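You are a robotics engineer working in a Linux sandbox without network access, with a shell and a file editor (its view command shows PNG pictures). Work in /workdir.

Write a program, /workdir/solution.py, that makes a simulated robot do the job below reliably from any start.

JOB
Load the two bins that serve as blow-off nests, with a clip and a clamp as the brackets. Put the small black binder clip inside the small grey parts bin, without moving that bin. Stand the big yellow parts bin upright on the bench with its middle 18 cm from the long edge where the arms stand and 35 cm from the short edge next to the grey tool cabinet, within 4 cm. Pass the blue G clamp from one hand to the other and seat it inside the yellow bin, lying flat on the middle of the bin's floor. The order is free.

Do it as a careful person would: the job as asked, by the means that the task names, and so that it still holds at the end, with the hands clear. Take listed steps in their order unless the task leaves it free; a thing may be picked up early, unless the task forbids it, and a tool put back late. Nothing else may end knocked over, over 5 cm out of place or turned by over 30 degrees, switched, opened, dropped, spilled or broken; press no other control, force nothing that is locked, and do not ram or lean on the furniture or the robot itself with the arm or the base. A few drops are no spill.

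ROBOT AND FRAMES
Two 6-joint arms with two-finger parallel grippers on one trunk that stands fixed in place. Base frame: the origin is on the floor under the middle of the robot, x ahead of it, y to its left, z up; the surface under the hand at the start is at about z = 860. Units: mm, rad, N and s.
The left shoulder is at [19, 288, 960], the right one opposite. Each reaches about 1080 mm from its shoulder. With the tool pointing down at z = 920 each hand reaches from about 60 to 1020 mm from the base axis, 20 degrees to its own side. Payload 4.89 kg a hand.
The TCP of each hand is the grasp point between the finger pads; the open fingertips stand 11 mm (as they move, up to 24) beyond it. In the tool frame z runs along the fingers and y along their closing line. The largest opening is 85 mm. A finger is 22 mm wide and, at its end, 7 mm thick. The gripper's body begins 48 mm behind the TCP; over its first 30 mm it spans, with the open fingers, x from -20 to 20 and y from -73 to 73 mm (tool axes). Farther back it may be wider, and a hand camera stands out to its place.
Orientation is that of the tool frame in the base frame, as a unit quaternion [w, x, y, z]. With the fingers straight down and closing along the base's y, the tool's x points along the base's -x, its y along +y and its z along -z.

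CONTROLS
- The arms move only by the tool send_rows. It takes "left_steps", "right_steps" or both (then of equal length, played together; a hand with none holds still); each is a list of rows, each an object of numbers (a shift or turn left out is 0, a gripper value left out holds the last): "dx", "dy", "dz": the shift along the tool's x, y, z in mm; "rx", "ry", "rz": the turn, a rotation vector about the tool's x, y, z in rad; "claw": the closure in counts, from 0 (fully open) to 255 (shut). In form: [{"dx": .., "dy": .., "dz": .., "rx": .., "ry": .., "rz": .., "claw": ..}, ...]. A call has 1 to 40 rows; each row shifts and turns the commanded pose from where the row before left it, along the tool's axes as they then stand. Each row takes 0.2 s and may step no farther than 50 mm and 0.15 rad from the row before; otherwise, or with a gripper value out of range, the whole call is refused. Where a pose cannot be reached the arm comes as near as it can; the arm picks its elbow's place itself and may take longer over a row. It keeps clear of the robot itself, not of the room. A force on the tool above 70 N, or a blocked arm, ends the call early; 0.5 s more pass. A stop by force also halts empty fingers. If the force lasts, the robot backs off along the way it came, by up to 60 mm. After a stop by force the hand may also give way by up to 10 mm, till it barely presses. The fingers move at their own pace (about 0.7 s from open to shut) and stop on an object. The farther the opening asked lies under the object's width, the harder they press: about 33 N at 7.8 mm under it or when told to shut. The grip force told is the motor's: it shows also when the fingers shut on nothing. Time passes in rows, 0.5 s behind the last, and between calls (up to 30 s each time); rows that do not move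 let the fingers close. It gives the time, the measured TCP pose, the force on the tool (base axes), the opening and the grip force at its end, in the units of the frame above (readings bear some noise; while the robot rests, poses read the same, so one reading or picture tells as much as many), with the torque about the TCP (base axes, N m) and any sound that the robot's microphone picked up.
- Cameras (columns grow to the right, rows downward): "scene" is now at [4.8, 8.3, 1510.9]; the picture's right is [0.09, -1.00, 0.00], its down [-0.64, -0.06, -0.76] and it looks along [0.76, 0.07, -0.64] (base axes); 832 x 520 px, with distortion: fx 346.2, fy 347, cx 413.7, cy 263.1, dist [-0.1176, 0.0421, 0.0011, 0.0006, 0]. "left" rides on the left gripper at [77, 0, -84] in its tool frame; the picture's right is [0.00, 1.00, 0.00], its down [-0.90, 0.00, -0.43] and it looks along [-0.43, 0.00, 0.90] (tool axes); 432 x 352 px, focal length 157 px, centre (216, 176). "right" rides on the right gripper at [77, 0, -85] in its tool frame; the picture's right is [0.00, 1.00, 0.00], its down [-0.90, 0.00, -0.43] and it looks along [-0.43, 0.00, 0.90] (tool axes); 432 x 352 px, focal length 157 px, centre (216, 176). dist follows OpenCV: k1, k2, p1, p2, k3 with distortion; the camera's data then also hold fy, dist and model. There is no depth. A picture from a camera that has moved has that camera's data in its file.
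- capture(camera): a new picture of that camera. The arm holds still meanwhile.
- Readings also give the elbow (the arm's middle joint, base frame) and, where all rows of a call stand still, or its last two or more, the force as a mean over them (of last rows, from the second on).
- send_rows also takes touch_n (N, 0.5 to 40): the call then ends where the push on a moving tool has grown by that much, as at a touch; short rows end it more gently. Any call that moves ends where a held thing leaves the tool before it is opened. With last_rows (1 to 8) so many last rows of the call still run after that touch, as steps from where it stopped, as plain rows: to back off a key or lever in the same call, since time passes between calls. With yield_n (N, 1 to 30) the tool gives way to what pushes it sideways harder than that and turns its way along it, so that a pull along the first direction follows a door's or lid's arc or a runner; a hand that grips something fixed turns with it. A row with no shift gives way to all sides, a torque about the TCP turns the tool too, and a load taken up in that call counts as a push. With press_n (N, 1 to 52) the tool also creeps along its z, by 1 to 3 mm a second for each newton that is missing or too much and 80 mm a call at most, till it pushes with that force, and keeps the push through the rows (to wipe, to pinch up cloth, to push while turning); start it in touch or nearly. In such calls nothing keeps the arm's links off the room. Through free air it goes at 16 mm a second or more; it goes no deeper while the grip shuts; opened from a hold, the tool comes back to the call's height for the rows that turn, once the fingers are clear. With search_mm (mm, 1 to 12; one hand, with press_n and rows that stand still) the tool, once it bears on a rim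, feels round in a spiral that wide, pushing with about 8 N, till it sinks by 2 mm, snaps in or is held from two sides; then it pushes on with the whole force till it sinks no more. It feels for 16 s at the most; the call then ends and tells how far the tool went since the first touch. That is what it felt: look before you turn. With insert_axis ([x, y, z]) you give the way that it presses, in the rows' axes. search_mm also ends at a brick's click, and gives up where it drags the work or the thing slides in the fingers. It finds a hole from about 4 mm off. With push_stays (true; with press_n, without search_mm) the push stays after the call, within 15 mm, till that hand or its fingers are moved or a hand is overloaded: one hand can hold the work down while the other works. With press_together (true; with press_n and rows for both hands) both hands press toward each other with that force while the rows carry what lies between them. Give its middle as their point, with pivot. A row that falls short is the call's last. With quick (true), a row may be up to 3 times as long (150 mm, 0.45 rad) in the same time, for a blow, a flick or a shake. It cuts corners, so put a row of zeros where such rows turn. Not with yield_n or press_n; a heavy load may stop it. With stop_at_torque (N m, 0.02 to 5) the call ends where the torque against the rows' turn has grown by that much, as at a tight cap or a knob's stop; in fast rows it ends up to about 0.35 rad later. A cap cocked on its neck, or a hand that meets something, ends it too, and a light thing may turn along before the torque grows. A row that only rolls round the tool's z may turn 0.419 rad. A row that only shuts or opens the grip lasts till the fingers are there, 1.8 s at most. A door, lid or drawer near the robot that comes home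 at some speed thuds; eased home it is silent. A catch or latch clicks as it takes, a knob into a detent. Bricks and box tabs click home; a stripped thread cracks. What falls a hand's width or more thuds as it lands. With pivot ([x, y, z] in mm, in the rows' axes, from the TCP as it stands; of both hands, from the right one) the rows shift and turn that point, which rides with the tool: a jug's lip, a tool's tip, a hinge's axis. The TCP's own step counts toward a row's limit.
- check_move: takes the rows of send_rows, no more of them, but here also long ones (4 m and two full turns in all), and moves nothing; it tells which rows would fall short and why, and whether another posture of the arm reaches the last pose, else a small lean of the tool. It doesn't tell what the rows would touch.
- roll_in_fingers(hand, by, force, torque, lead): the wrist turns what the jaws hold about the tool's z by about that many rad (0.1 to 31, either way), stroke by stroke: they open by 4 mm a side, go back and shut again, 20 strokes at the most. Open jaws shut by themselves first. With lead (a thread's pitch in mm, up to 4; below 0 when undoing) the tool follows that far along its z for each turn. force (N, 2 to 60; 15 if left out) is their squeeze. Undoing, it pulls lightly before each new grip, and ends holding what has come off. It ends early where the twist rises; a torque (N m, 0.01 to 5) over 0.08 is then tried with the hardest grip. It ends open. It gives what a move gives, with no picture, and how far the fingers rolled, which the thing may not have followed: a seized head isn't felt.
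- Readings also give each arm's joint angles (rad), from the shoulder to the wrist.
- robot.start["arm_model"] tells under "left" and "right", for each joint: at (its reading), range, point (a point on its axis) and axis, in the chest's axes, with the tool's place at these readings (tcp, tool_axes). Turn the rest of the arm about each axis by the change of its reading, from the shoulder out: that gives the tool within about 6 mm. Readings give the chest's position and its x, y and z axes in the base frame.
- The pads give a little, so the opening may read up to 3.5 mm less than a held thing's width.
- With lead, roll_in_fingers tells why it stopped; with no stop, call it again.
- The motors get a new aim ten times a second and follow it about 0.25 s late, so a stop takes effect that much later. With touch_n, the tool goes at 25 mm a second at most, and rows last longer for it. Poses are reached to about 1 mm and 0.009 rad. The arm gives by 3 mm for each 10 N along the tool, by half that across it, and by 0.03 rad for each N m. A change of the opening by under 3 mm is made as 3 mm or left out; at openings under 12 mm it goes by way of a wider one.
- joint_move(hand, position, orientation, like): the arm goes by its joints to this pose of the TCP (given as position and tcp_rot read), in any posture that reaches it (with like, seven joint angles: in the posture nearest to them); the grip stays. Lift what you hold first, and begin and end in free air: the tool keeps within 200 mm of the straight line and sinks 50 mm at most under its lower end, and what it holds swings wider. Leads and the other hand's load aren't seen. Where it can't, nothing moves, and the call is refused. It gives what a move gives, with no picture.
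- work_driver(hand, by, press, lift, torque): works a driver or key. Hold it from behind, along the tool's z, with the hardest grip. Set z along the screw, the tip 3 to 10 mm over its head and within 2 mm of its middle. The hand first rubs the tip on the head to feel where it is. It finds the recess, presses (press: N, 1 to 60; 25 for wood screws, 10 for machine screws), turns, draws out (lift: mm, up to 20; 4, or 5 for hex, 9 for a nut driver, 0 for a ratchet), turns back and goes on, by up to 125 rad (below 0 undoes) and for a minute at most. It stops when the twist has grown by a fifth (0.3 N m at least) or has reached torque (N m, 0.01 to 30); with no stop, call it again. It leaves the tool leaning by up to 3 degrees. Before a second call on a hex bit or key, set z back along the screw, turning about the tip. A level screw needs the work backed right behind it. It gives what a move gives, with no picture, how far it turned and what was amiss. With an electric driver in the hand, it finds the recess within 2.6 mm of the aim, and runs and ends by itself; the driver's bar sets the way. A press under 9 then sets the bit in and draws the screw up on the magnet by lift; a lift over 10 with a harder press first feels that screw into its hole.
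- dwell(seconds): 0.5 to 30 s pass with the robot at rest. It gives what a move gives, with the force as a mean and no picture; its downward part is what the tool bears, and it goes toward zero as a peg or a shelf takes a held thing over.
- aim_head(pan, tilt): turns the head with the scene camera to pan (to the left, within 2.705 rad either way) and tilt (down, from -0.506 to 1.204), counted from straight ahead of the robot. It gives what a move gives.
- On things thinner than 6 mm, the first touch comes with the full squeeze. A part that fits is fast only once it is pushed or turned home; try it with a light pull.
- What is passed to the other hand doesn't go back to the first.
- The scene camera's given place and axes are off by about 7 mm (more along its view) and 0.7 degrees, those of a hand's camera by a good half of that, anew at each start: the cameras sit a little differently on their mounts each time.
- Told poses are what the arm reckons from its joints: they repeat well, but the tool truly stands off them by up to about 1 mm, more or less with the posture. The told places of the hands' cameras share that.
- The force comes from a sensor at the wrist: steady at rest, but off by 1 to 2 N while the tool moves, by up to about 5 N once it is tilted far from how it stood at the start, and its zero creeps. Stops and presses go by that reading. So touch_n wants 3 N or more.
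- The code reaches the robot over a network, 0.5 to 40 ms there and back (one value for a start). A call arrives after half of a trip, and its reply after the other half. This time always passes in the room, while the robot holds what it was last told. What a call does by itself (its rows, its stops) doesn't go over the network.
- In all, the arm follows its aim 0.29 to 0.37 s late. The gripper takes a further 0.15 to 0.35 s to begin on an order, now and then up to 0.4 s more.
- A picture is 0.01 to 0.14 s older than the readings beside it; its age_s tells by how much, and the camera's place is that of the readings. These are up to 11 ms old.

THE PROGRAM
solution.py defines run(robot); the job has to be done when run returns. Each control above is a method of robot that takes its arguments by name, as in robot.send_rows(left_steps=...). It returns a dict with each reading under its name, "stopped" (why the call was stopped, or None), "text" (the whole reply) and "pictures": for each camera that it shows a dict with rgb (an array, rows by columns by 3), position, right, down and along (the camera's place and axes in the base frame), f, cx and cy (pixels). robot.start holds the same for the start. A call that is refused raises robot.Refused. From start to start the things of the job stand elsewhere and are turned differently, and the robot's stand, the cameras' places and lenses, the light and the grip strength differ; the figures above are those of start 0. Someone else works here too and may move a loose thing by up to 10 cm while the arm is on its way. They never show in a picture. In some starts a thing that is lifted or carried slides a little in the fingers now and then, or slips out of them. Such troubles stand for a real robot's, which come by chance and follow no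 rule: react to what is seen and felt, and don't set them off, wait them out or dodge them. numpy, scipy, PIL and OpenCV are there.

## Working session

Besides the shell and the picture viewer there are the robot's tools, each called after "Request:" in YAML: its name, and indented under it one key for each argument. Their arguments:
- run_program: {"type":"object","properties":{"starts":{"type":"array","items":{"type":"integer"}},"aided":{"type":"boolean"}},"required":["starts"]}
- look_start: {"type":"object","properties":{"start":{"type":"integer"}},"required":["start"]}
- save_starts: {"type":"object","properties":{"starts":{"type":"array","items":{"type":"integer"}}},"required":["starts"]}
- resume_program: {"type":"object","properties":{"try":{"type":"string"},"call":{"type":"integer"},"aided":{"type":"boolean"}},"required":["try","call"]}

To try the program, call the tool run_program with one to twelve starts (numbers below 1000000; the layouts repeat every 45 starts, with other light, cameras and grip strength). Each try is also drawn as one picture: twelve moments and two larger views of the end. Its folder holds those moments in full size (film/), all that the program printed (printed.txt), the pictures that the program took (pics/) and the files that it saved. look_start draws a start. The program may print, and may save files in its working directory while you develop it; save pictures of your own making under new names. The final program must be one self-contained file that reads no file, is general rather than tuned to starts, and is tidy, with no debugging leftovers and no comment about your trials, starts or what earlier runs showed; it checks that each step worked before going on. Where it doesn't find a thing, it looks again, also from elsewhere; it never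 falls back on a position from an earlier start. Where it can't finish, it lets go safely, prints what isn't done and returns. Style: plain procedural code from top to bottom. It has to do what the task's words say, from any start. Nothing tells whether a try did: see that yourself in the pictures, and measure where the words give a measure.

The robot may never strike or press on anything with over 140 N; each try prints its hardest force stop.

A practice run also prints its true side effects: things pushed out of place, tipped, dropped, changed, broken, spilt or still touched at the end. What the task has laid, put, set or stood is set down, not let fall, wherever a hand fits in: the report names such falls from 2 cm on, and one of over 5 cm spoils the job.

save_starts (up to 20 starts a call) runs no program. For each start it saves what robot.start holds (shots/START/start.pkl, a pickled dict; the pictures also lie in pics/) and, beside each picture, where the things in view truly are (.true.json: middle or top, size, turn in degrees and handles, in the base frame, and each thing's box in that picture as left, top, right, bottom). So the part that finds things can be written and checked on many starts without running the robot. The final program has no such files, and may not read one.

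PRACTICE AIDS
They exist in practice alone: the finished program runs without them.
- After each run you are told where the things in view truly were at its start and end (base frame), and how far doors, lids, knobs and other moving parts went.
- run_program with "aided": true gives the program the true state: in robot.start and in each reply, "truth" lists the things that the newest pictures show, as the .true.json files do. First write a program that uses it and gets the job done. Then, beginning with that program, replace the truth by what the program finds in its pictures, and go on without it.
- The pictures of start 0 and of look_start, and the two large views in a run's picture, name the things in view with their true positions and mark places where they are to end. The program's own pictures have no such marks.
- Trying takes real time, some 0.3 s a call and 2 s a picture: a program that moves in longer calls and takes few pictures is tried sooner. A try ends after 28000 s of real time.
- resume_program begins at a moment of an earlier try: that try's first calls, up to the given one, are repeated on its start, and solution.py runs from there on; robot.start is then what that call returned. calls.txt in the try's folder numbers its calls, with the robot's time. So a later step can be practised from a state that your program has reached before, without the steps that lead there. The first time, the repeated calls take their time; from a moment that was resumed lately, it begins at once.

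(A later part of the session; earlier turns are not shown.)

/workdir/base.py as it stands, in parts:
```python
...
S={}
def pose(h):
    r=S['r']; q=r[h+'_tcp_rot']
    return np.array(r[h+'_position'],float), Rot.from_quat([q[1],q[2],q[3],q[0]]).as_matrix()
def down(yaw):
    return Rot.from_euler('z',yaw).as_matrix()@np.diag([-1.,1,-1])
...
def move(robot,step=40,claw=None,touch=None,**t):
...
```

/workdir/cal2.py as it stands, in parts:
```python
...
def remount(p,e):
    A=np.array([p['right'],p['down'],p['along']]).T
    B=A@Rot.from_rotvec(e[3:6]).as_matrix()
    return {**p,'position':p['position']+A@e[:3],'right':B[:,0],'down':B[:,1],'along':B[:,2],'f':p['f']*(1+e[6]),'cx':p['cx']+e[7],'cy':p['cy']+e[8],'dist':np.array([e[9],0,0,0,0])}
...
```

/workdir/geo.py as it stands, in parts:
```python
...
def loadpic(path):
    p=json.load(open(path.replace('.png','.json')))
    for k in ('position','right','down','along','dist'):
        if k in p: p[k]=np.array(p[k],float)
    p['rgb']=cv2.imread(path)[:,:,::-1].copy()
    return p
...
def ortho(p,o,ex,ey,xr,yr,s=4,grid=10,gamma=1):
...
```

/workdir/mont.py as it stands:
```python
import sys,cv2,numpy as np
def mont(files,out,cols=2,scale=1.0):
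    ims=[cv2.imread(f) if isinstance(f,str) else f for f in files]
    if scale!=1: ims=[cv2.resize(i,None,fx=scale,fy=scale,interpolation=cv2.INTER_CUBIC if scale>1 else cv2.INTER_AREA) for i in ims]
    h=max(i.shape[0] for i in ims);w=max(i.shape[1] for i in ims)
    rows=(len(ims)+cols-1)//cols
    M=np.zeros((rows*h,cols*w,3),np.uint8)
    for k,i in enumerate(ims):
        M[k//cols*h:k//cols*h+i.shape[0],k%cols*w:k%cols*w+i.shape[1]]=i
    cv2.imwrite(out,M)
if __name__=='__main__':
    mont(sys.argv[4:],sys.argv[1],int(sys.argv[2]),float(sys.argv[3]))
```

View /workdir/v/a.png

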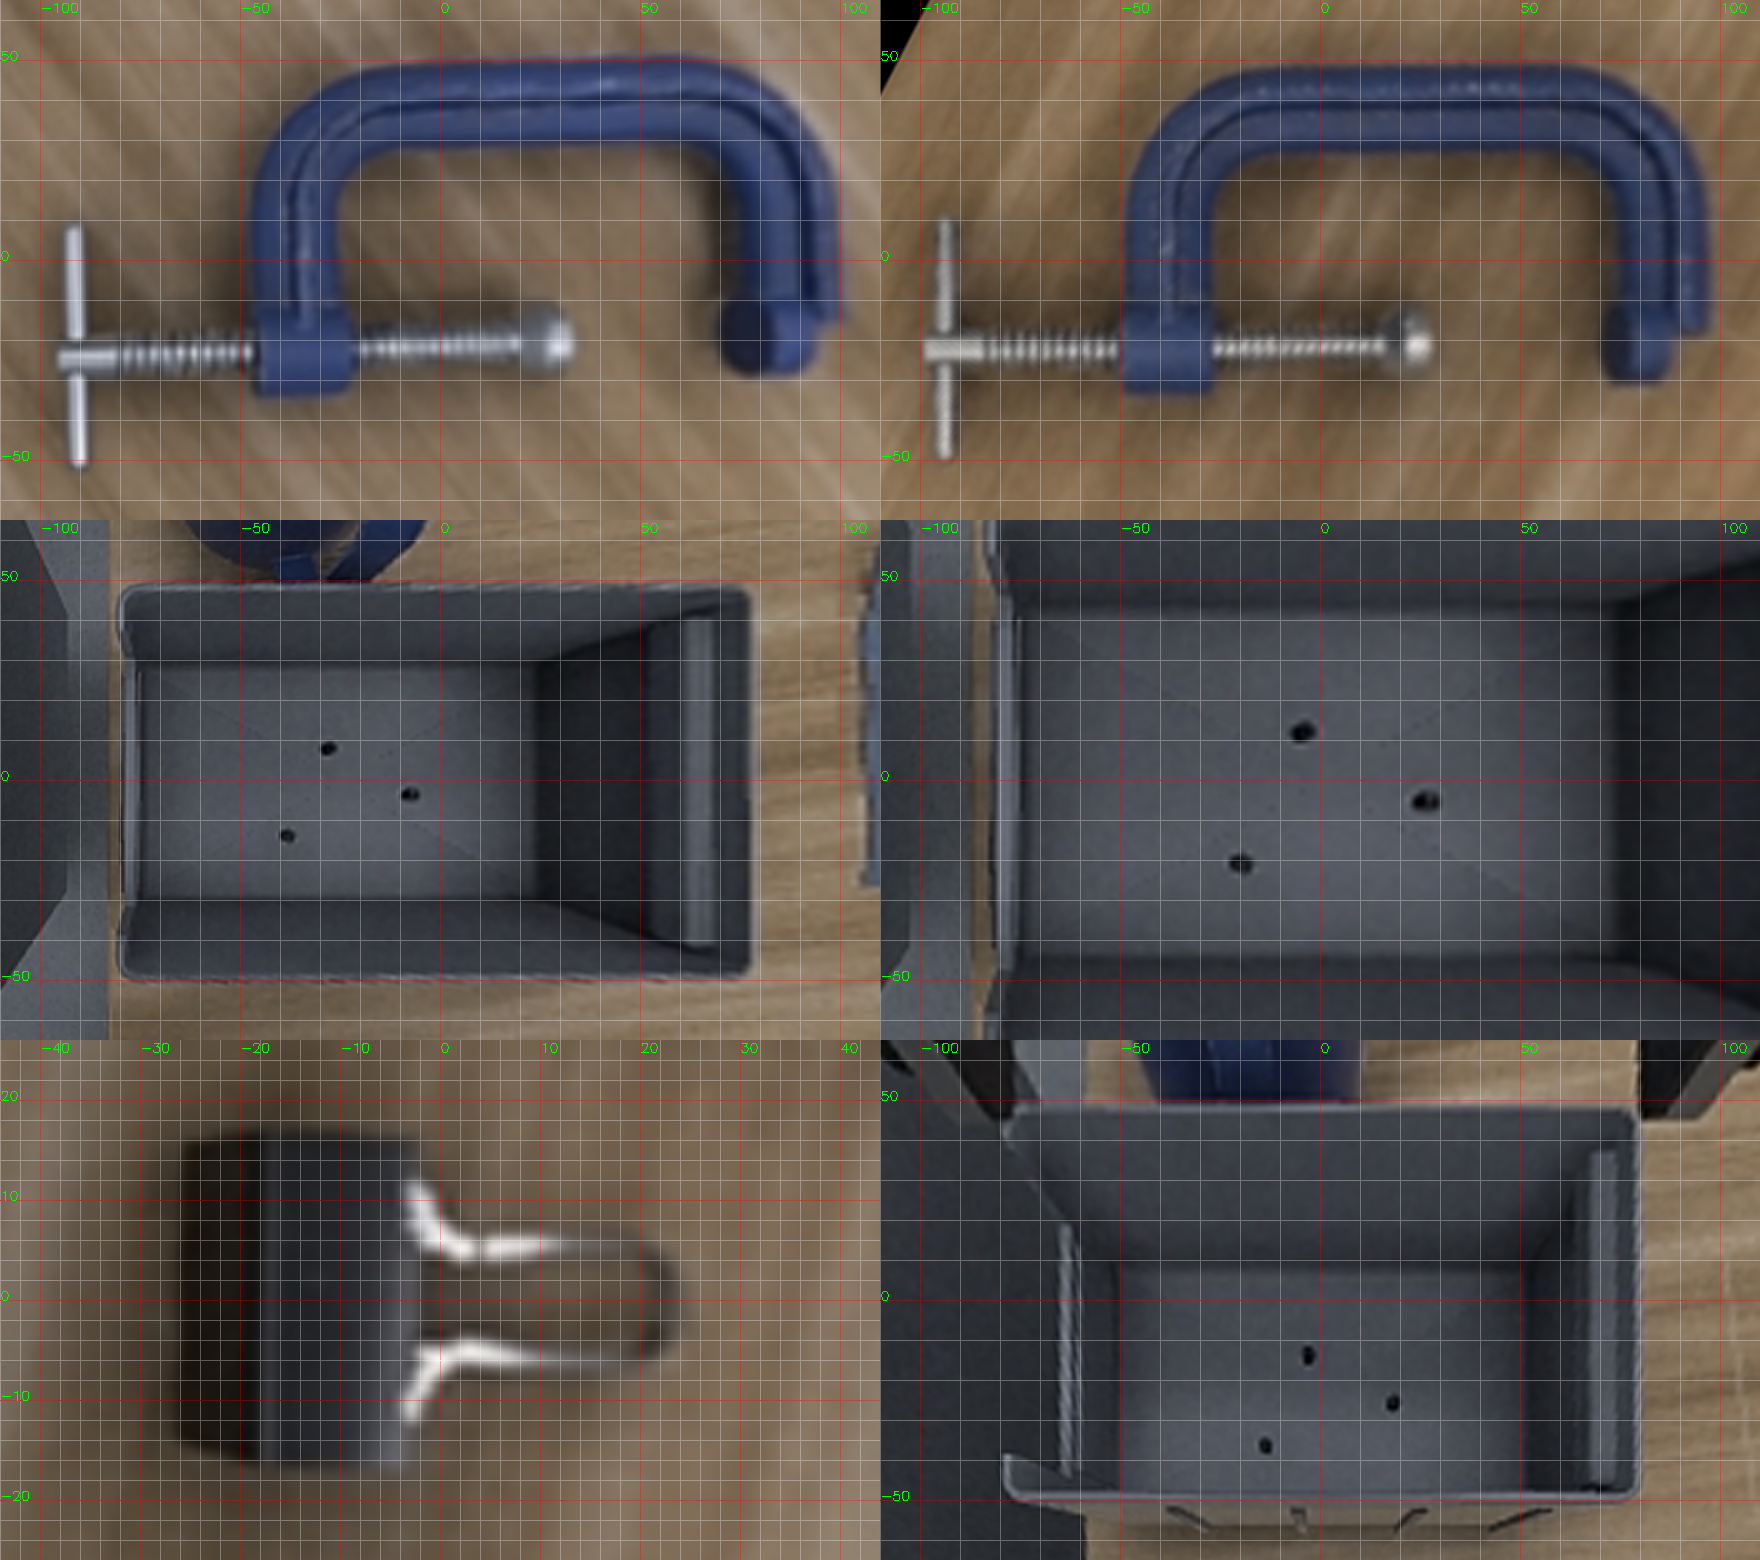

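```bash
cd /workdir
cat >> base.py <<'E'
def quiet(robot,**k):
    import io,contextlib
    with contextlib.redirect_stdout(io.StringIO()): return move(robot,**k)
def thing(robot,name,cam,size=None):
    for t in robot.capture(camera=cam)['truth']:
        if t['name']==name and (size is None or t['size'][0]==size): return t
def frame(t): return np.array(t['centre']),Rot.from_euler('z',t['yaw'],degrees=True).as_matrix()
def E(seq,a): return Rot.from_euler(seq,a,degrees=True).as_matrix()
def claw(w): return int(np.clip(round(254-w/0.338),0,255))
E
cat base.py > solution.py; cat >> solution.py <<'E'
def run(robot):
    S['r']=robot.start
    h='left'
    def info(tag):
        r=robot.dwell(seconds=3); S['r']=r
        t=thing(robot,'g clamp','left') or thing(robot,'g clamp','scene')
        p,R=pose(h); c,C=frame(t)
        print(tag,'w',r[h+'_gripper_width'],r[h+'_gripper_force'],'F',r[h+'_wrist_force'],'T',np.round(C.T@r[h+'_wrist_torque'],2),'c',np.round(C.T@(p-c),1),t['yaw'],t['tilt'],t['foot_top_z'])
    t=thing(robot,'g clamp','left');c,C=frame(t)
    quiet(robot,left=(c+[0,0,60],C@down(0)))
    for name,pt,Rr,w,tipz in [('spine',[10,39],down(0),50,2),('spine roll20',[10,39],E('x',20)@down(0),45,8),('screw',[-5,-20],down(0),35,2),('screw roll15',[-5,-20],E('x',-15)@down(0),30,6),('spine lean35',[40,39],E('y',35)@down(0),50,8),('arm',[-36.5,6],down(np.pi/2),50,2)]:
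        t=thing(robot,'g clamp','left');c,C=frame(t); R=C@Rr
        g=c+C@[pt[0],pt[1],0]
        tcp=g-R[:,2]*(24.2-(873.5-860-tipz)/-R[2,2])
        quiet(robot,left=(tcp+[0,0,45],R),claw=claw(w))
        t=thing(robot,'g clamp','left');c2,C2=frame(t)
        if np.linalg.norm(c2-c)>2: print('moved');continue
        r=quiet(robot,left=(tcp,R),step=10,touch=8); print('==',name,r['stopped'],np.round(pose(h)[0]-tcp,1))
        info('pre')
        S['r']=robot.send_rows(left_steps=[{'claw':255},{},{}])
        info('shut')
        quiet(robot,left=(tcp+[0,0,45],R),step=10); info('up'); robot.capture(camera='scene')
        robot.dwell(seconds=20); info('later')
        r=quiet(robot,left=(tcp,R),step=10,touch=10); print(r['stopped'],np.round(pose(h)[0]-tcp,1))
        S['r']=robot.send_rows(left_steps=[{'claw':claw(w)},{},{}])
        quiet(robot,left=(tcp+[0,0,55],R),step=20)
E
```

```text
(no output)
```

Request:
run_program:
  starts: [0]
  aided: true

```text
start 0: the program ran to its end; ended at 291 s after 116 calls; force stops 0; side effects: none; picture: runs/005_start0/film.png
truly, at the start (base frame, mm): binder clip middle [398.0, 11.0, 868.0], turned -105.0 degrees; parts bin middle [825.0, -263.0, 897.0], turned 0.0 degrees; parts bin middle [466.0, -171.0, 922.0], turned -169.0 degrees; workbench front strip top [460.0, 500.0, 860.0], turned -90.0 degrees; g clamp middle [476.0, 394.0, 873.0], turned -35.0 degrees; small hex key middle [642.0, 119.0, 861.0], turned -75.0 degrees; blue disc right wing middle [645.0, 148.0, 861.0], turned to -0.0 degrees (shut 0.0, open 50.0); blue scoring disc middle [651.0, 181.0, 861.0], turned -50.0 degrees; blue disc right tip middle [669.0, 140.0, 861.0], turned to -0.0 degrees (shut 0.0, open 50.0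); blue disc left wing middle [685.0, 181.0, 861.0], turned to -0.0 degrees (shut 0.0, open 50.0); blue disc left tip middle [689.0, 156.0, 861.0], turned to -0.0 degrees (shut 0.0, open 50.0)
truly, at the end (base frame, mm): binder clip middle [398.0, 11.0, 868.0], turned -105.0 degrees; parts bin middle [825.0, -263.0, 897.0], turned 0.0 degrees; parts bin middle [466.0, -171.0, 922.0], turned -169.0 degrees; workbench front strip top [460.0, 500.0, 860.0], turned -90.0 degrees; g clamp middle [481.0, 387.0, 873.0], turned -30.0 degrees; blue scoring disc middle [651.0, 181.0, 861.0], turned -50.0 degrees; blue disc right wing middle [645.0, 148.0, 861.0], turned to -0.0 degrees (shut 0.0, open 50.0); blue disc left wing middle [685.0, 181.0, 861.0], turned to -0.0 degrees (shut 0.0, open 50.0); right anvil wheel middle [800.0, 360.0, 912.0], turned to -0.0 degrees (shut 0.0, open 360.0); blue disc right tip middle [669.0, 140.0, 861.0], turned to -0.0 degrees (shut 0.0, open 50.0); blue disc left tip middle [689.0, 156.0, 861.0], turned to -0.0 degrees (shut 0.0, open 50.0); roller sleeve middle [800.0, 491.0, 912.0], slid to 0.0 (shut 0.0, open 55.0); grooved roller middle [800.0, 491.0, 912.0], turned to -0.0 degrees (shut 0.0, open 360.0); plain shaft middle [800.0, 500.0, 912.0], turned to -0.0 degrees (shut 0.0, open 360.0); small hex key middle [642.0, 119.0, 861.0], turned -75.0 degrees; left anvil wheel middle [800.0, 639.0, 912.0], turned to -0.0 degrees (shut 0.0, open 360.0)
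truly, parts that move: blue disc right wing turns from 0 (shut) to 50 (open) degrees: -0 at the start, -0 to -0 on the way, -0 at the end; blue disc right tip turns from 0 (shut) to 50 (open) degrees: -0 at the start, -0 to -0 on the way, -0 at the end; blue disc left wing turns from 0 (shut) to 50 (open) degrees: -0 at the start, -0 to -0 on the way, -0 at the end; blue disc left tip turns from 0 (shut) to 50 (open) degrees: -0 at the start, -0 to -0 on the way, -0 at the end; right anvil wheel turns from 0 (shut) to 360 (open) degrees: -0 at the start, -0 to -0 on the way, -0 at the end; roller sleeve slides from 0 (shut) to 55 (open) mm: 0 at the start, 0 to 0 on the way, 0 at the end; grooved roller turns from 0 (shut) to 360 (open) degrees: -0 at the start, -0 to -0 on the way, -0 at the end; plain shaft turns from 0 (shut) to 360 (open) degrees: -0 at the start, -0 to -0 on the way, -0 at the end
5.0 0 [860.0, 887.0]
shut w 20.9 32.6 F [-0.6, -0.2, 1.7] T [-0.31  0.18  0.02] c [10.4 30.8 16.7] -34.0 0 [860.0, 887.0]
up w 20.9 32.6 F [-0.6, 1.2, -4.4] T [ 0.02 -0.17 -0.08] c [10.2 31.1 16.2] -35.0 0 [905.0, 933.0]
later w 20.9 33.0 F [-0.5, 1.2, -4.5] T [ 0.03 -0.16 -0.07] c [10.2 31.1 16.2] -35.0 0 [905.0, 933.0]
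None [-0.2  0.3  0.4]
== screw None [-0.1  0.   0. ]
pre w 35.7 0.0 F [-1.0, 0.7, 0.8] T [-0.   -0.19  0.01] c [ -5.1 -20.1  12.7] -35.0 0 [860.0, 887.0]
shut w 10.7 32.5 F [-1.2, -0.3, 0.6] T [ 0.07 -0.2  -0.01] c [ -4.6 -21.   12.6] -35.0 0 [859.0, 888.0]
up w 10.7 33.5 F [-0.5, 1.0, -4.2] T [-0.2  -0.08 -0.02] c [ -4.3 -20.9  15.7] -35.0 8 [895.0, 935.0]
later w 10.7 32.5 F [-0.3, 1.1, -4.3] T [-0.24 -0.07 -0.01] c [ -4.3 -20.9  15.7] -35.0 9 [894.0, 936.0]
None [-0.2 -0.1  1.9]
== screw roll15 None [-0.2  0.7 -0.8]
pre w 29.9 0.0 F [-0.4, 0.4, 0.1] T [-0.01 -0.09  0.05] c [ -5.6 -15.4  15.3] -35.0 0 [860.0, 887.0]
shut w 10.7 32.7 F [-0.7, 0.1, 0.0] T [-0.05 -0.1  -0.02] c [ -6.1 -18.3  15.3] -35.0 0 [860.0, 887.0]
up w 0.0 25.0 F [-0.2, 0.5, 0.2] T [-0.05 -0.06  0.02] c [-6.  -9.1 60.9] -35.0 0 [860.0, 887.0]
later w 0.0 25.5 F [0.2, 0.2, 0.2] T [-0.04  0.01 -0.01] c [-6.  -9.1 60.9] -35.0 0 [860.0, 887.0]
stopped in row 5 (left hand): the force on the tool changed by as much as was asked; the commanded pose now lies on the row's line, as far along as the tool got [ 0.4  0.6 12.1]
== spine lean35 None [ 0.4  0.1 -0.3]
pre w 49.9 0.0 F [0.1, 0.6, 0.1] T [-0.09 -0.03  0.06] c [50.3 39.4 14.1] -34.0 0 [860.0, 887.0]
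shut w 22.0 32.3 F [-0.2, 0.1, 0.4] T [-0.1  -0.03  0.09] c [49.5 38.8 14.1] -34.0 0 [860.0, 887.0]
up w 0.0 26.3 F [-0.4, 0.6, 0.5] T [-0.07 -0.09  0.01] c [43.6 37.5 58.8] -33.0 0 [860.0, 887.0]
later w 0.0 26.7 F [-0.1, 0.5, 0.3] T [-0.08 -0.04  0.02] c [43.6 37.5 58.8] -33.0 0 [860.0, 887.0]
stopped in row 5 (left hand): the force on the tool changed by as much as was asked; the commanded pose now lies on the row's line, as far along as the tool got [-0.1  0.6 14.2]
== arm None [-0.6 -0.   0.5]
pre w 49.6 0.1 F [-0.3, 0.5, 0.7] T [-0.03 -0.09  0.02] c [-36.8   5.7  13.2] -33.0 0 [860.0, 887.0]
shut w 22.9 33.1 F [-1.1, 0.1, 0.3] T [ 0.1  -0.25 -0.02] c [-37.7   5.6  13.3] -30.0 0 [860.0, 887.0]
up w 22.9 33.1 F [-0.7, -0.1, -4.9] T [ 0.05  0.14 -0.02] c [-37.3   5.4  13.1] -30.0 1 [904.0, 933.0]
later w 22.9 33.0 F [-0.3, -0.2, -4.9] T [ 0.05  0.19 -0.02] c [-37.3   5.4  13.1] -30.0 1 [904.0, 932.0]
None [-0.1  0.1  0.3]
```

```bash
cd /workdir; head -12 runs/005_start0/printed.txt | cut -c1-200
```

```text
== spine None [ 0.1 -0.3  0.1]
pre w 49.3 0.1 F [0.4, -0.5, 0.7] T [0.01 0.08 0.  ] c [10.3 38.7 12.9] -35.0 0 [860.0, 887.0]
shut w 21.5 32.9 F [-1.1, 0.1, 0.6] T [ 0.16 -0.26 -0.02] c [10.2 38.6 11.6] -35.0 1 [859.0, 888.0]
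up w 21.5 32.3 F [-0.5, 0.2, -4.7] T [ 0.17 -0.1  -0.01] c [10.2 38.4 11.9] -35.0 1 [905.0, 933.0]
later w 21.5 32.8 F [-0.4, 0.5, -4.7] T [ 0.13 -0.12 -0.01] c [10.2 38.4 12. ] -35.0 0 [905.0, 933.0]
None [-0.5  0.4  0. ]
== spine roll20 None [ 0.2 -0.3  0.1]
pre w 45.2 0.1 F [-0.7, 0.7, 0.8] T [-0.07 -0.14 -0.06] c [10.4 32.6 17. ] -35.0 0 [860.0, 887.0]
shut w 20.9 32.6 F [-0.6, -0.2, 1.7] T [-0.31  0.18  0.02] c [10.4 30.8 16.7] -34.0 0 [860.0, 887.0]
up w 20.9 32.6 F [-0.6, 1.2, -4.4] T [ 0.02 -0.17 -0.08] c [10.2 31.1 16.2] -35.0 0 [905.0, 933.0]
later w 20.9 33.0 F [-0.5, 1.2, -4.5] T [ 0.03 -0.16 -0.07] c [10.2 31.1 16.2] -35.0 0 [905.0, 933.0]
None [-0.2  0.3  0.4]
```

```bash
cd /workdir
cat base.py > solution.py; cat >> solution.py <<'E'
def run(robot):
    S['r']=robot.start
    h='left'
    def info(tag):
        r=robot.dwell(seconds=5); S['r']=r
        t=thing(robot,'g clamp','left') or thing(robot,'g clamp','scene')
        p,R=pose(h); c,C=frame(t)
        print(tag,'w',r[h+'_gripper_width'],r[h+'_gripper_force'],'c',np.round(C.T@(p-c)),t['tilt'],t['foot_top_z'])
    t=thing(robot,'g clamp','left');c,C=frame(t)
    quiet(robot,left=(c+[0,0,60],C@down(0)))
    A=down(np.pi/2)
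    for name,pt,Rr in [('sp-8',[-8,39],down(0)),('sp30',[30,39],down(0)),('sp45',[45,39],down(0)),('sp57',[57,39],down(0)),('sp12 r25',[12,39],E('x',25)@down(0)),('sp25 r25',[25,39],E('x',25)@down(0)),('sp25 l30',[25,39],E('y',30)@down(0)),('sp35 l30 r-20',[35,39],E('x',-20)@E('y',30)@down(0)),
        ('arm r20',[-36.5,6],E('y',-20)@A),('arm l30',[-36.5,8],E('x',-30)@A),('anvil arm',[86.5,6],A),('wide',[5,11],down(0))]:
        for k in range(2):
            t=thing(robot,'g clamp','left');c,C=frame(t); R=C@Rr
            w=85 if name=='wide' else 38
            g=c+C@[pt[0],pt[1],-2.5]
            low=max(-(R@[sx*9.5,sy*(w/2+6.5),0])[2] for sx in(-1,1) for sy in (-1,1))
            if name=='wide': tcp=g+[0,0,-9+16]
            else:
                low=max(-(R@[sx*9.5,sy*17,0])[2] for sx in(-1,1) for sy in (-1,1))
                d=(10.5-low)/-R[2,2]; tcp=g-R[:,2]*(24.2-d)
            quiet(robot,left=(tcp+[0,0,45],R),claw=claw(w))
            t=thing(robot,'g clamp','left');c2,C2=frame(t)
            if np.linalg.norm(c2-c)<2: break
        if name!='wide':
            quiet(robot,left=(tcp+[0,0,4],R),step=10); S['r']=robot.send_rows(left_steps=[{'claw':claw(27)},{}])
        quiet(robot,left=(tcp,R),step=10)
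        S['r']=robot.send_rows(left_steps=[{'claw':255},{},{}])
        r=quiet(robot,left=(tcp+[0,0,40],R),step=10); info(f'{name} d={d:.1f} {str(r["stopped"])[:40]}')
        if name=='sp-8':
            quiet(robot,left=([450,150,1050],down(0)),right=([450,-150,1150],down(0)))
            quiet(robot,left=([450,100,1050],down(np.pi/2)),right=([450,-150,1120],E('x',60)@down(np.pi/2)))
            robot.capture(camera='right');robot.capture(camera='scene')
            quiet(robot,left=([450,100,1050],down(0)));robot.capture(camera='right')
            quiet(robot,left=([450,100,1050],down(-np.pi/2)));robot.capture(camera='right')
            quiet(robot,left=(tcp+[0,0,100],R))
        if S['r']['left_gripper_width']>5:
            r=quiet(robot,left=(tcp+[0,0,1],R),step=10,touch=10)
        S['r']=robot.send_rows(left_steps=[{'claw':claw(w)},{},{}])
        quiet(robot,left=(tcp+[0,0,55],R),step=20)
E
```

```text
(no output)
```

Request:
run_program:
  starts: [0,8]
  aided: true

```text
start 0: the program ran to its end; ended at 244 s after 162 calls; force stops 0; side effects: none; picture: runs/006_start0/film.png
truly, at the start (base frame, mm): binder clip middle [398.0, 11.0, 868.0], turned -105.0 degrees; parts bin middle [825.0, -263.0, 897.0], turned 0.0 degrees; parts bin middle [466.0, -171.0, 922.0], turned -169.0 degrees; workbench front strip top [460.0, 500.0, 860.0], turned -90.0 degrees; g clamp middle [476.0, 394.0, 873.0], turned -35.0 degrees; small hex key middle [642.0, 119.0, 861.0], turned -75.0 degrees; blue disc right wing middle [645.0, 148.0, 861.0], turned to -0.0 degrees (shut 0.0, open 50.0); blue scoring disc middle [651.0, 181.0, 861.0], turned -50.0 degrees; blue disc right tip middle [669.0, 140.0, 861.0], turned to -0.0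 degrees (shut 0.0, open 50.0); blue disc left wing middle [685.0, 181.0, 861.0], turned to -0.0 degrees (shut 0.0, open 50.0); blue disc left tip middle [689.0, 156.0, 861.0], turned to -0.0 degrees (shut 0.0, open 50.0)
truly, at the end (base frame, mm): binder clip middle [398.0, 11.0, 868.0], turned -105.0 degrees; parts bin middle [825.0, -263.0, 897.0], turned 0.0 degrees; parts bin middle [466.0, -171.0, 922.0], turned -169.0 degrees; workbench front strip top [460.0, 500.0, 860.0], turned -90.0 degrees; g clamp middle [501.0, 334.0, 873.0], turned -33.0 degrees; blue scoring disc middle [651.0, 181.0, 861.0], turned -50.0 degrees; blue disc right wing middle [645.0, 148.0, 861.0], turned to -0.0 degrees (shut 0.0, open 50.0); blue disc left wing middle [685.0, 181.0, 861.0], turned to -0.0 degrees (shut 0.0, open 50.0); blue disc right tip middle [669.0, 140.0, 861.0], turned to -0.0 degrees (shut 0.0, open 50.0); blue disc left tip middle [689.0, 156.0, 861.0], turned to -0.0 degrees (shut 0.0, open 50.0); small hex key middle [642.0, 119.0, 861.0], turned -75.0 degrees; right anvil wheel middle [800.0, 360.0, 912.0], turned to -0.0 degrees (shut 0.0, open 360.0); grooved roller middle [800.0, 491.0, 912.0], turned to -0.0 degrees (shut 0.0, open 360.0); plain shaft middle [800.0, 500.0, 912.0], turned to -0.0 degrees (shut 0.0, open 360.0); yellow scoring disc middle [657.0, -120.0, 861.0], turned 110.0 degrees; yellow disc right tip middle [655.0, -75.0, 861.0], turned to -0.0 degrees (shut 0.0, open 50.0)
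truly, parts that move: blue disc right wing turns from 0 (shut) to 50 (open) degrees: -0 at the start, -0 to -0 on the way, -0 at the end; blue disc right tip turns from 0 (shut) to 50 (open) degrees: -0 at the start, -0 to -0 on the way, -0 at the end; blue disc left wing turns from 0 (shut) to 50 (open) degrees: -0 at the start, -0 to -0 on the way, -0 at the end; blue disc left tip turns from 0 (shut) to 50 (open) degrees: -0 at the start, -0 to -0 on the way, -0 at the end; right anvil wheel turns from 0 (shut) to 360 (open) degrees: -0 at the start, -0 to -0 on the way, -0 at the end; roller sleeve slides from 0 (shut) to 55 (open) mm: 0 at the start, 0 to 0 on the way, 0 at the end; grooved roller turns from 0 (shut) to 360 (open) degrees: -0 at the start, -0 to -0 on the way, -0 at the end; plain shaft turns from 0 (shut) to 360 (open) degrees: -0 at the start, -0 to -0 on the way, -0 at the end
sp-8 d=10.5 None w 23.2 33.0 c [-7. 38. 10.] 0 [899.0, 926.0]
sp30 d=10.5 None w 21.5 32.9 c [31. 39. 12.] 1 [897.0, 928.0]
sp45 d=10.5 None w 21.5 32.4 c [46. 39. 11.] 0 [899.0, 927.0]
sp57 d=10.5 None w 23.2 32.7 c [53. 39. 31.] 17 [849.0, 937.0]
sp12 r25 d=3.7 stopped in row 5 (left hand): the held t w 0.0 26.2 c [ 6.  9. 56.] 0 [860.0, 887.0]
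sp25 r25 d=3.7 stopped in row 4 (left hand): the held t w 0.0 26.5 c [24. 22. 47.] 0 [860.0, 887.0]
sp25 l30 d=6.6 None w 22.0 32.9 c [34. 38. 12.] 1 [898.0, 927.0]
sp35 l30 r-20 d=0.3 None w 20.9 32.7 c [46. 46. 34.] 19 [849.0, 942.0]
arm r20 d=5.0 None w 21.5 33.2 c [-43.   6.  16.] 1 [896.0, 927.0]
arm l30 d=6.6 None w 21.5 32.4 c [-37.  16.  28.] 18 [851.0, 942.0]
anvil arm d=10.5 None w 22.0 32.9 c [83.  5. 33.] 17 [847.0, 935.0]
wide d=10.5 None w 76.3 32.4 c [ 3. 11.  4.] 0 [898.0, 926.0]

start 8: the program ran to its end; ended at 243 s after 162 calls; force stops 0; side effects: none; picture: runs/006_start8/film.png
truly, at the start (base frame, mm): binder clip middle [509.0, 76.0, 868.0], turned 5.0 degrees; parts bin middle [903.0, -229.0, 897.0], turned 91.0 degrees; parts bin middle [474.0, -177.0, 922.0], turned 135.0 degrees; workbench front strip top [460.0, 450.0, 860.0], turned -90.0 degrees; g clamp middle [494.0, 379.0, 873.0], turned 28.0 degrees; yellow disc left wing middle [626.0, -159.0, 861.0], turned to -0.0 degrees (shut 0.0, open 50.0); yellow disc left tip middle [630.0, -134.0, 861.0], turned to -0.0 degrees (shut 0.0, open 50.0); yellow scoring disc middle [657.0, -170.0, 861.0], turned 110.0 degrees; yellow disc right tip middle [655.0, -125.0, 861.0], turned to -0.0 degrees (shut 0.0, open 50.0); yellow disc right wing middle [674.0, -141.0, 861.0], turned to -0.0 degrees (shut 0.0, open 50.0); small hex key middle [642.0, 69.0, 861.0], turned -75.0 degrees; blue disc right wing middle [645.0, 98.0, 861.0], turned to -0.0 degrees (shut 0.0, open 50.0); blue scoring disc middle [651.0, 131.0, 861.0], turned -50.0 degrees; blue disc right tip middle [669.0, 90.0, 861.0], turned to -0.0 degrees (shut 0.0, open 50.0); blue disc left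 wing middle [685.0, 131.0, 861.0], turned to -0.0 degrees (shut 0.0, open 50.0); blue disc left tip middle [689.0, 106.0, 861.0], turned to -0.0 degrees (shut 0.0, open 50.0)
truly, at the end (base frame, mm): binder clip middle [509.0, 76.0, 868.0], turned 5.0 degrees; parts bin middle [903.0, -229.0, 897.0], turned 91.0 degrees; parts bin middle [474.0, -177.0, 922.0], turned 135.0 degrees; workbench front strip top [460.0, 450.0, 860.0], turned -90.0 degrees; g clamp middle [496.0, 398.0, 873.0], turned 31.0 degrees; roller sleeve middle [800.0, 441.0, 912.0], slid to 0.0 (shut 0.0, open 55.0); grooved roller middle [800.0, 441.0, 912.0], turned to -0.0 degrees (shut 0.0, open 360.0); plain shaft middle [800.0, 450.0, 912.0], turned to -0.0 degrees (shut 0.0, open 360.0); right anvil wheel middle [800.0, 310.0, 912.0], turned to -0.0 degrees (shut 0.0, open 360.0); blue scoring disc middle [651.0, 131.0, 861.0], turned -50.0 degrees; yellow disc right tip middle [655.0, -125.0, 861.0], turned to -0.0 degrees (shut 0.0, open 50.0); yellow disc right wing middle [674.0, -141.0, 861.0], turned to -0.0 degrees (shut 0.0, open 50.0); blue disc left wing middle [685.0, 131.0, 861.0], turned to -0.0 degrees (shut 0.0, open 50.0); blue disc right wing middle [645.0, 98.0, 861.0], turned to -0.0 degrees (shut 0.0, open 50.0); left anvil wheel middle [800.0, 589.0, 912.0], turned to -0.0 degrees (shut 0.0, open 360.0); blue disc left tip middle [689.0, 106.0, 861.0], turned to -0.0 degrees (shut 0.0, open 50.0)
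truly, parts that move: yellow disc left wing turns from 0 (shut) to 50 (open) degrees: -0 at the start, -0 to -0 on the way, -0 at the end; yellow disc left tip turns from 0 (shut) to 50 (open) degrees: -0 at the start, -0 to -0 on the way, -0 at the end; yellow disc right tip turns from 0 (shut) to 50 (open) degrees: -0 at the start, -0 to -0 on the way, -0 at the end; yellow disc right wing turns from 0 (shut) to 50 (open) degrees: -0 at the start, -0 to -0 on the way, -0 at the end; blue disc right wing turns from 0 (shut) to 50 (open) degrees: -0 at the start, -0 to -0 on the way, -0 at the end; blue disc right tip turns from 0 (shut) to 50 (open) degrees: -0 at the start, -0 to -0 on the way, -0 at the end; blue disc left wing turns from 0 (shut) to 50 (open) degrees: -0 at the start, -0 to -0 on the way, -0 at the end; blue disc left tip turns from 0 (shut) to 50 (open) degrees: -0 at the start, -0 to -0 on the way, -0 at the end
sp-8 d=10.5 None w 22.8 29.0 c [-8. 38. 10.] 2 [897.0, 931.0]
sp30 d=10.5 None w 21.8 28.6 c [29. 39. 11.] 0 [899.0, 928.0]
sp45 d=10.5 stopped in row 5 (left hand): the held t w 0.0 22.3 c [45. 39. 46.] 0 [860.0, 887.0]
sp57 d=10.5 None w 23.1 28.6 c [54. 38. 32.] 17 [849.0, 936.0]
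sp12 r25 d=3.7 stopped in row 4 (left hand): the held t w 0.0 23.4 c [12. 21. 46.] 0 [860.0, 887.0]
sp25 r25 d=3.7 stopped in row 4 (left hand): the held t w 0.0 23.6 c [24. 20. 48.] 0 [860.0, 887.0]
sp25 l30 d=6.6 None w 22.1 29.0 c [33. 39. 14.] 0 [898.0, 926.0]
sp35 l30 r-20 d=0.3 None w 20.7 28.8 c [46. 46. 34.] 19 [849.0, 944.0]
arm r20 d=5.0 None w 21.8 28.8 c [-44.   6.  16.] 1 [897.0, 927.0]
arm l30 d=6.6 None w 21.8 29.1 c [-37.  14.  27.] 19 [851.0, 945.0]
anvil arm d=10.5 None w 22.1 28.9 c [83.  4. 34.] 17 [846.0, 935.0]
wide d=10.5 None w 76.5 28.7 c [ 4. 12.  4.] 0 [899.0, 927.0]
```

```bash
cd /workdir
ls runs/006_start0/pics | grep -v json | grep -v left; P=runs/006_start0/pics; python3 - <<'E'
import glob,cv2,numpy as np
from mont import mont
F=sorted(glob.glob('runs/006_start0/pics/*_right.png'))[1:4]
ims=[(255*(cv2.imread(f)[40:260,90:340]/255.)**.6).astype('uint8') for f in F]
mont(ims,'v/a.png',3,2.6)
E
```

```text
000_right.png
000_scene.png
019_right.png
020_scene.png
022_right.png
025_right.png
```

View /workdir/v/a.png

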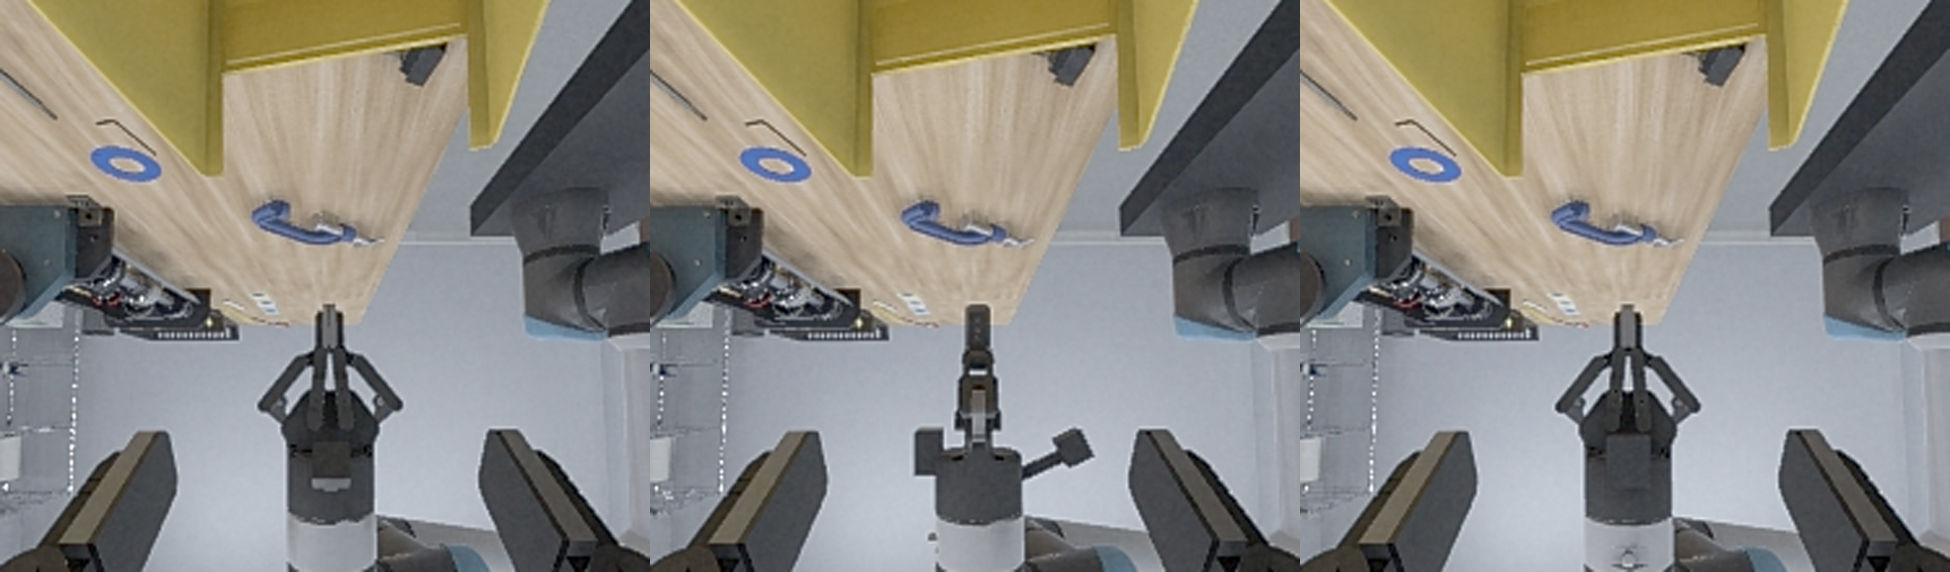

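```bash
cd /workdir; cat > chk.py <<'E'
from cal2 import *; from mont import mont
E=pickle.load(open('E.pkl','rb')); import glob
ims=[]
for s in (0,8):
    F=sorted(glob.glob(f'runs/006_start{s}/pics/*_right.png'))[1:4]
    for f in F:
        ims.append(ortho(remount(loadpic(f),E[s,'right']),[450,100,1050],[1,0,0],[0,0,1],(-120,120),(-50,170),2.6,gamma=.6))
mont(ims,'v/a.png',3)
E
python3 chk.py; sed -n 10,20p runs/006_start0/calls.txt;  sed -n 10,20p runs/006_start8/calls.txt
```

```text
10 11.4 s send_rows
11 16.9 s dwell
12 17.0 s capture
13 18.6 s send_rows
14 22.2 s send_rows
15 22.2 s capture
16 22.3 s capture
17 25.5 s send_rows
18 25.6 s capture
19 28.8 s send_rows
20 28.8 s capture
10 11.2 s send_rows
11 16.7 s dwell
12 16.7 s capture
13 18.9 s send_rows
14 22.6 s send_rows
15 22.6 s capture
16 22.6 s capture
17 25.8 s send_rows
18 25.8 s capture
19 29.0 s send_rows
20 29.0 s capture
```

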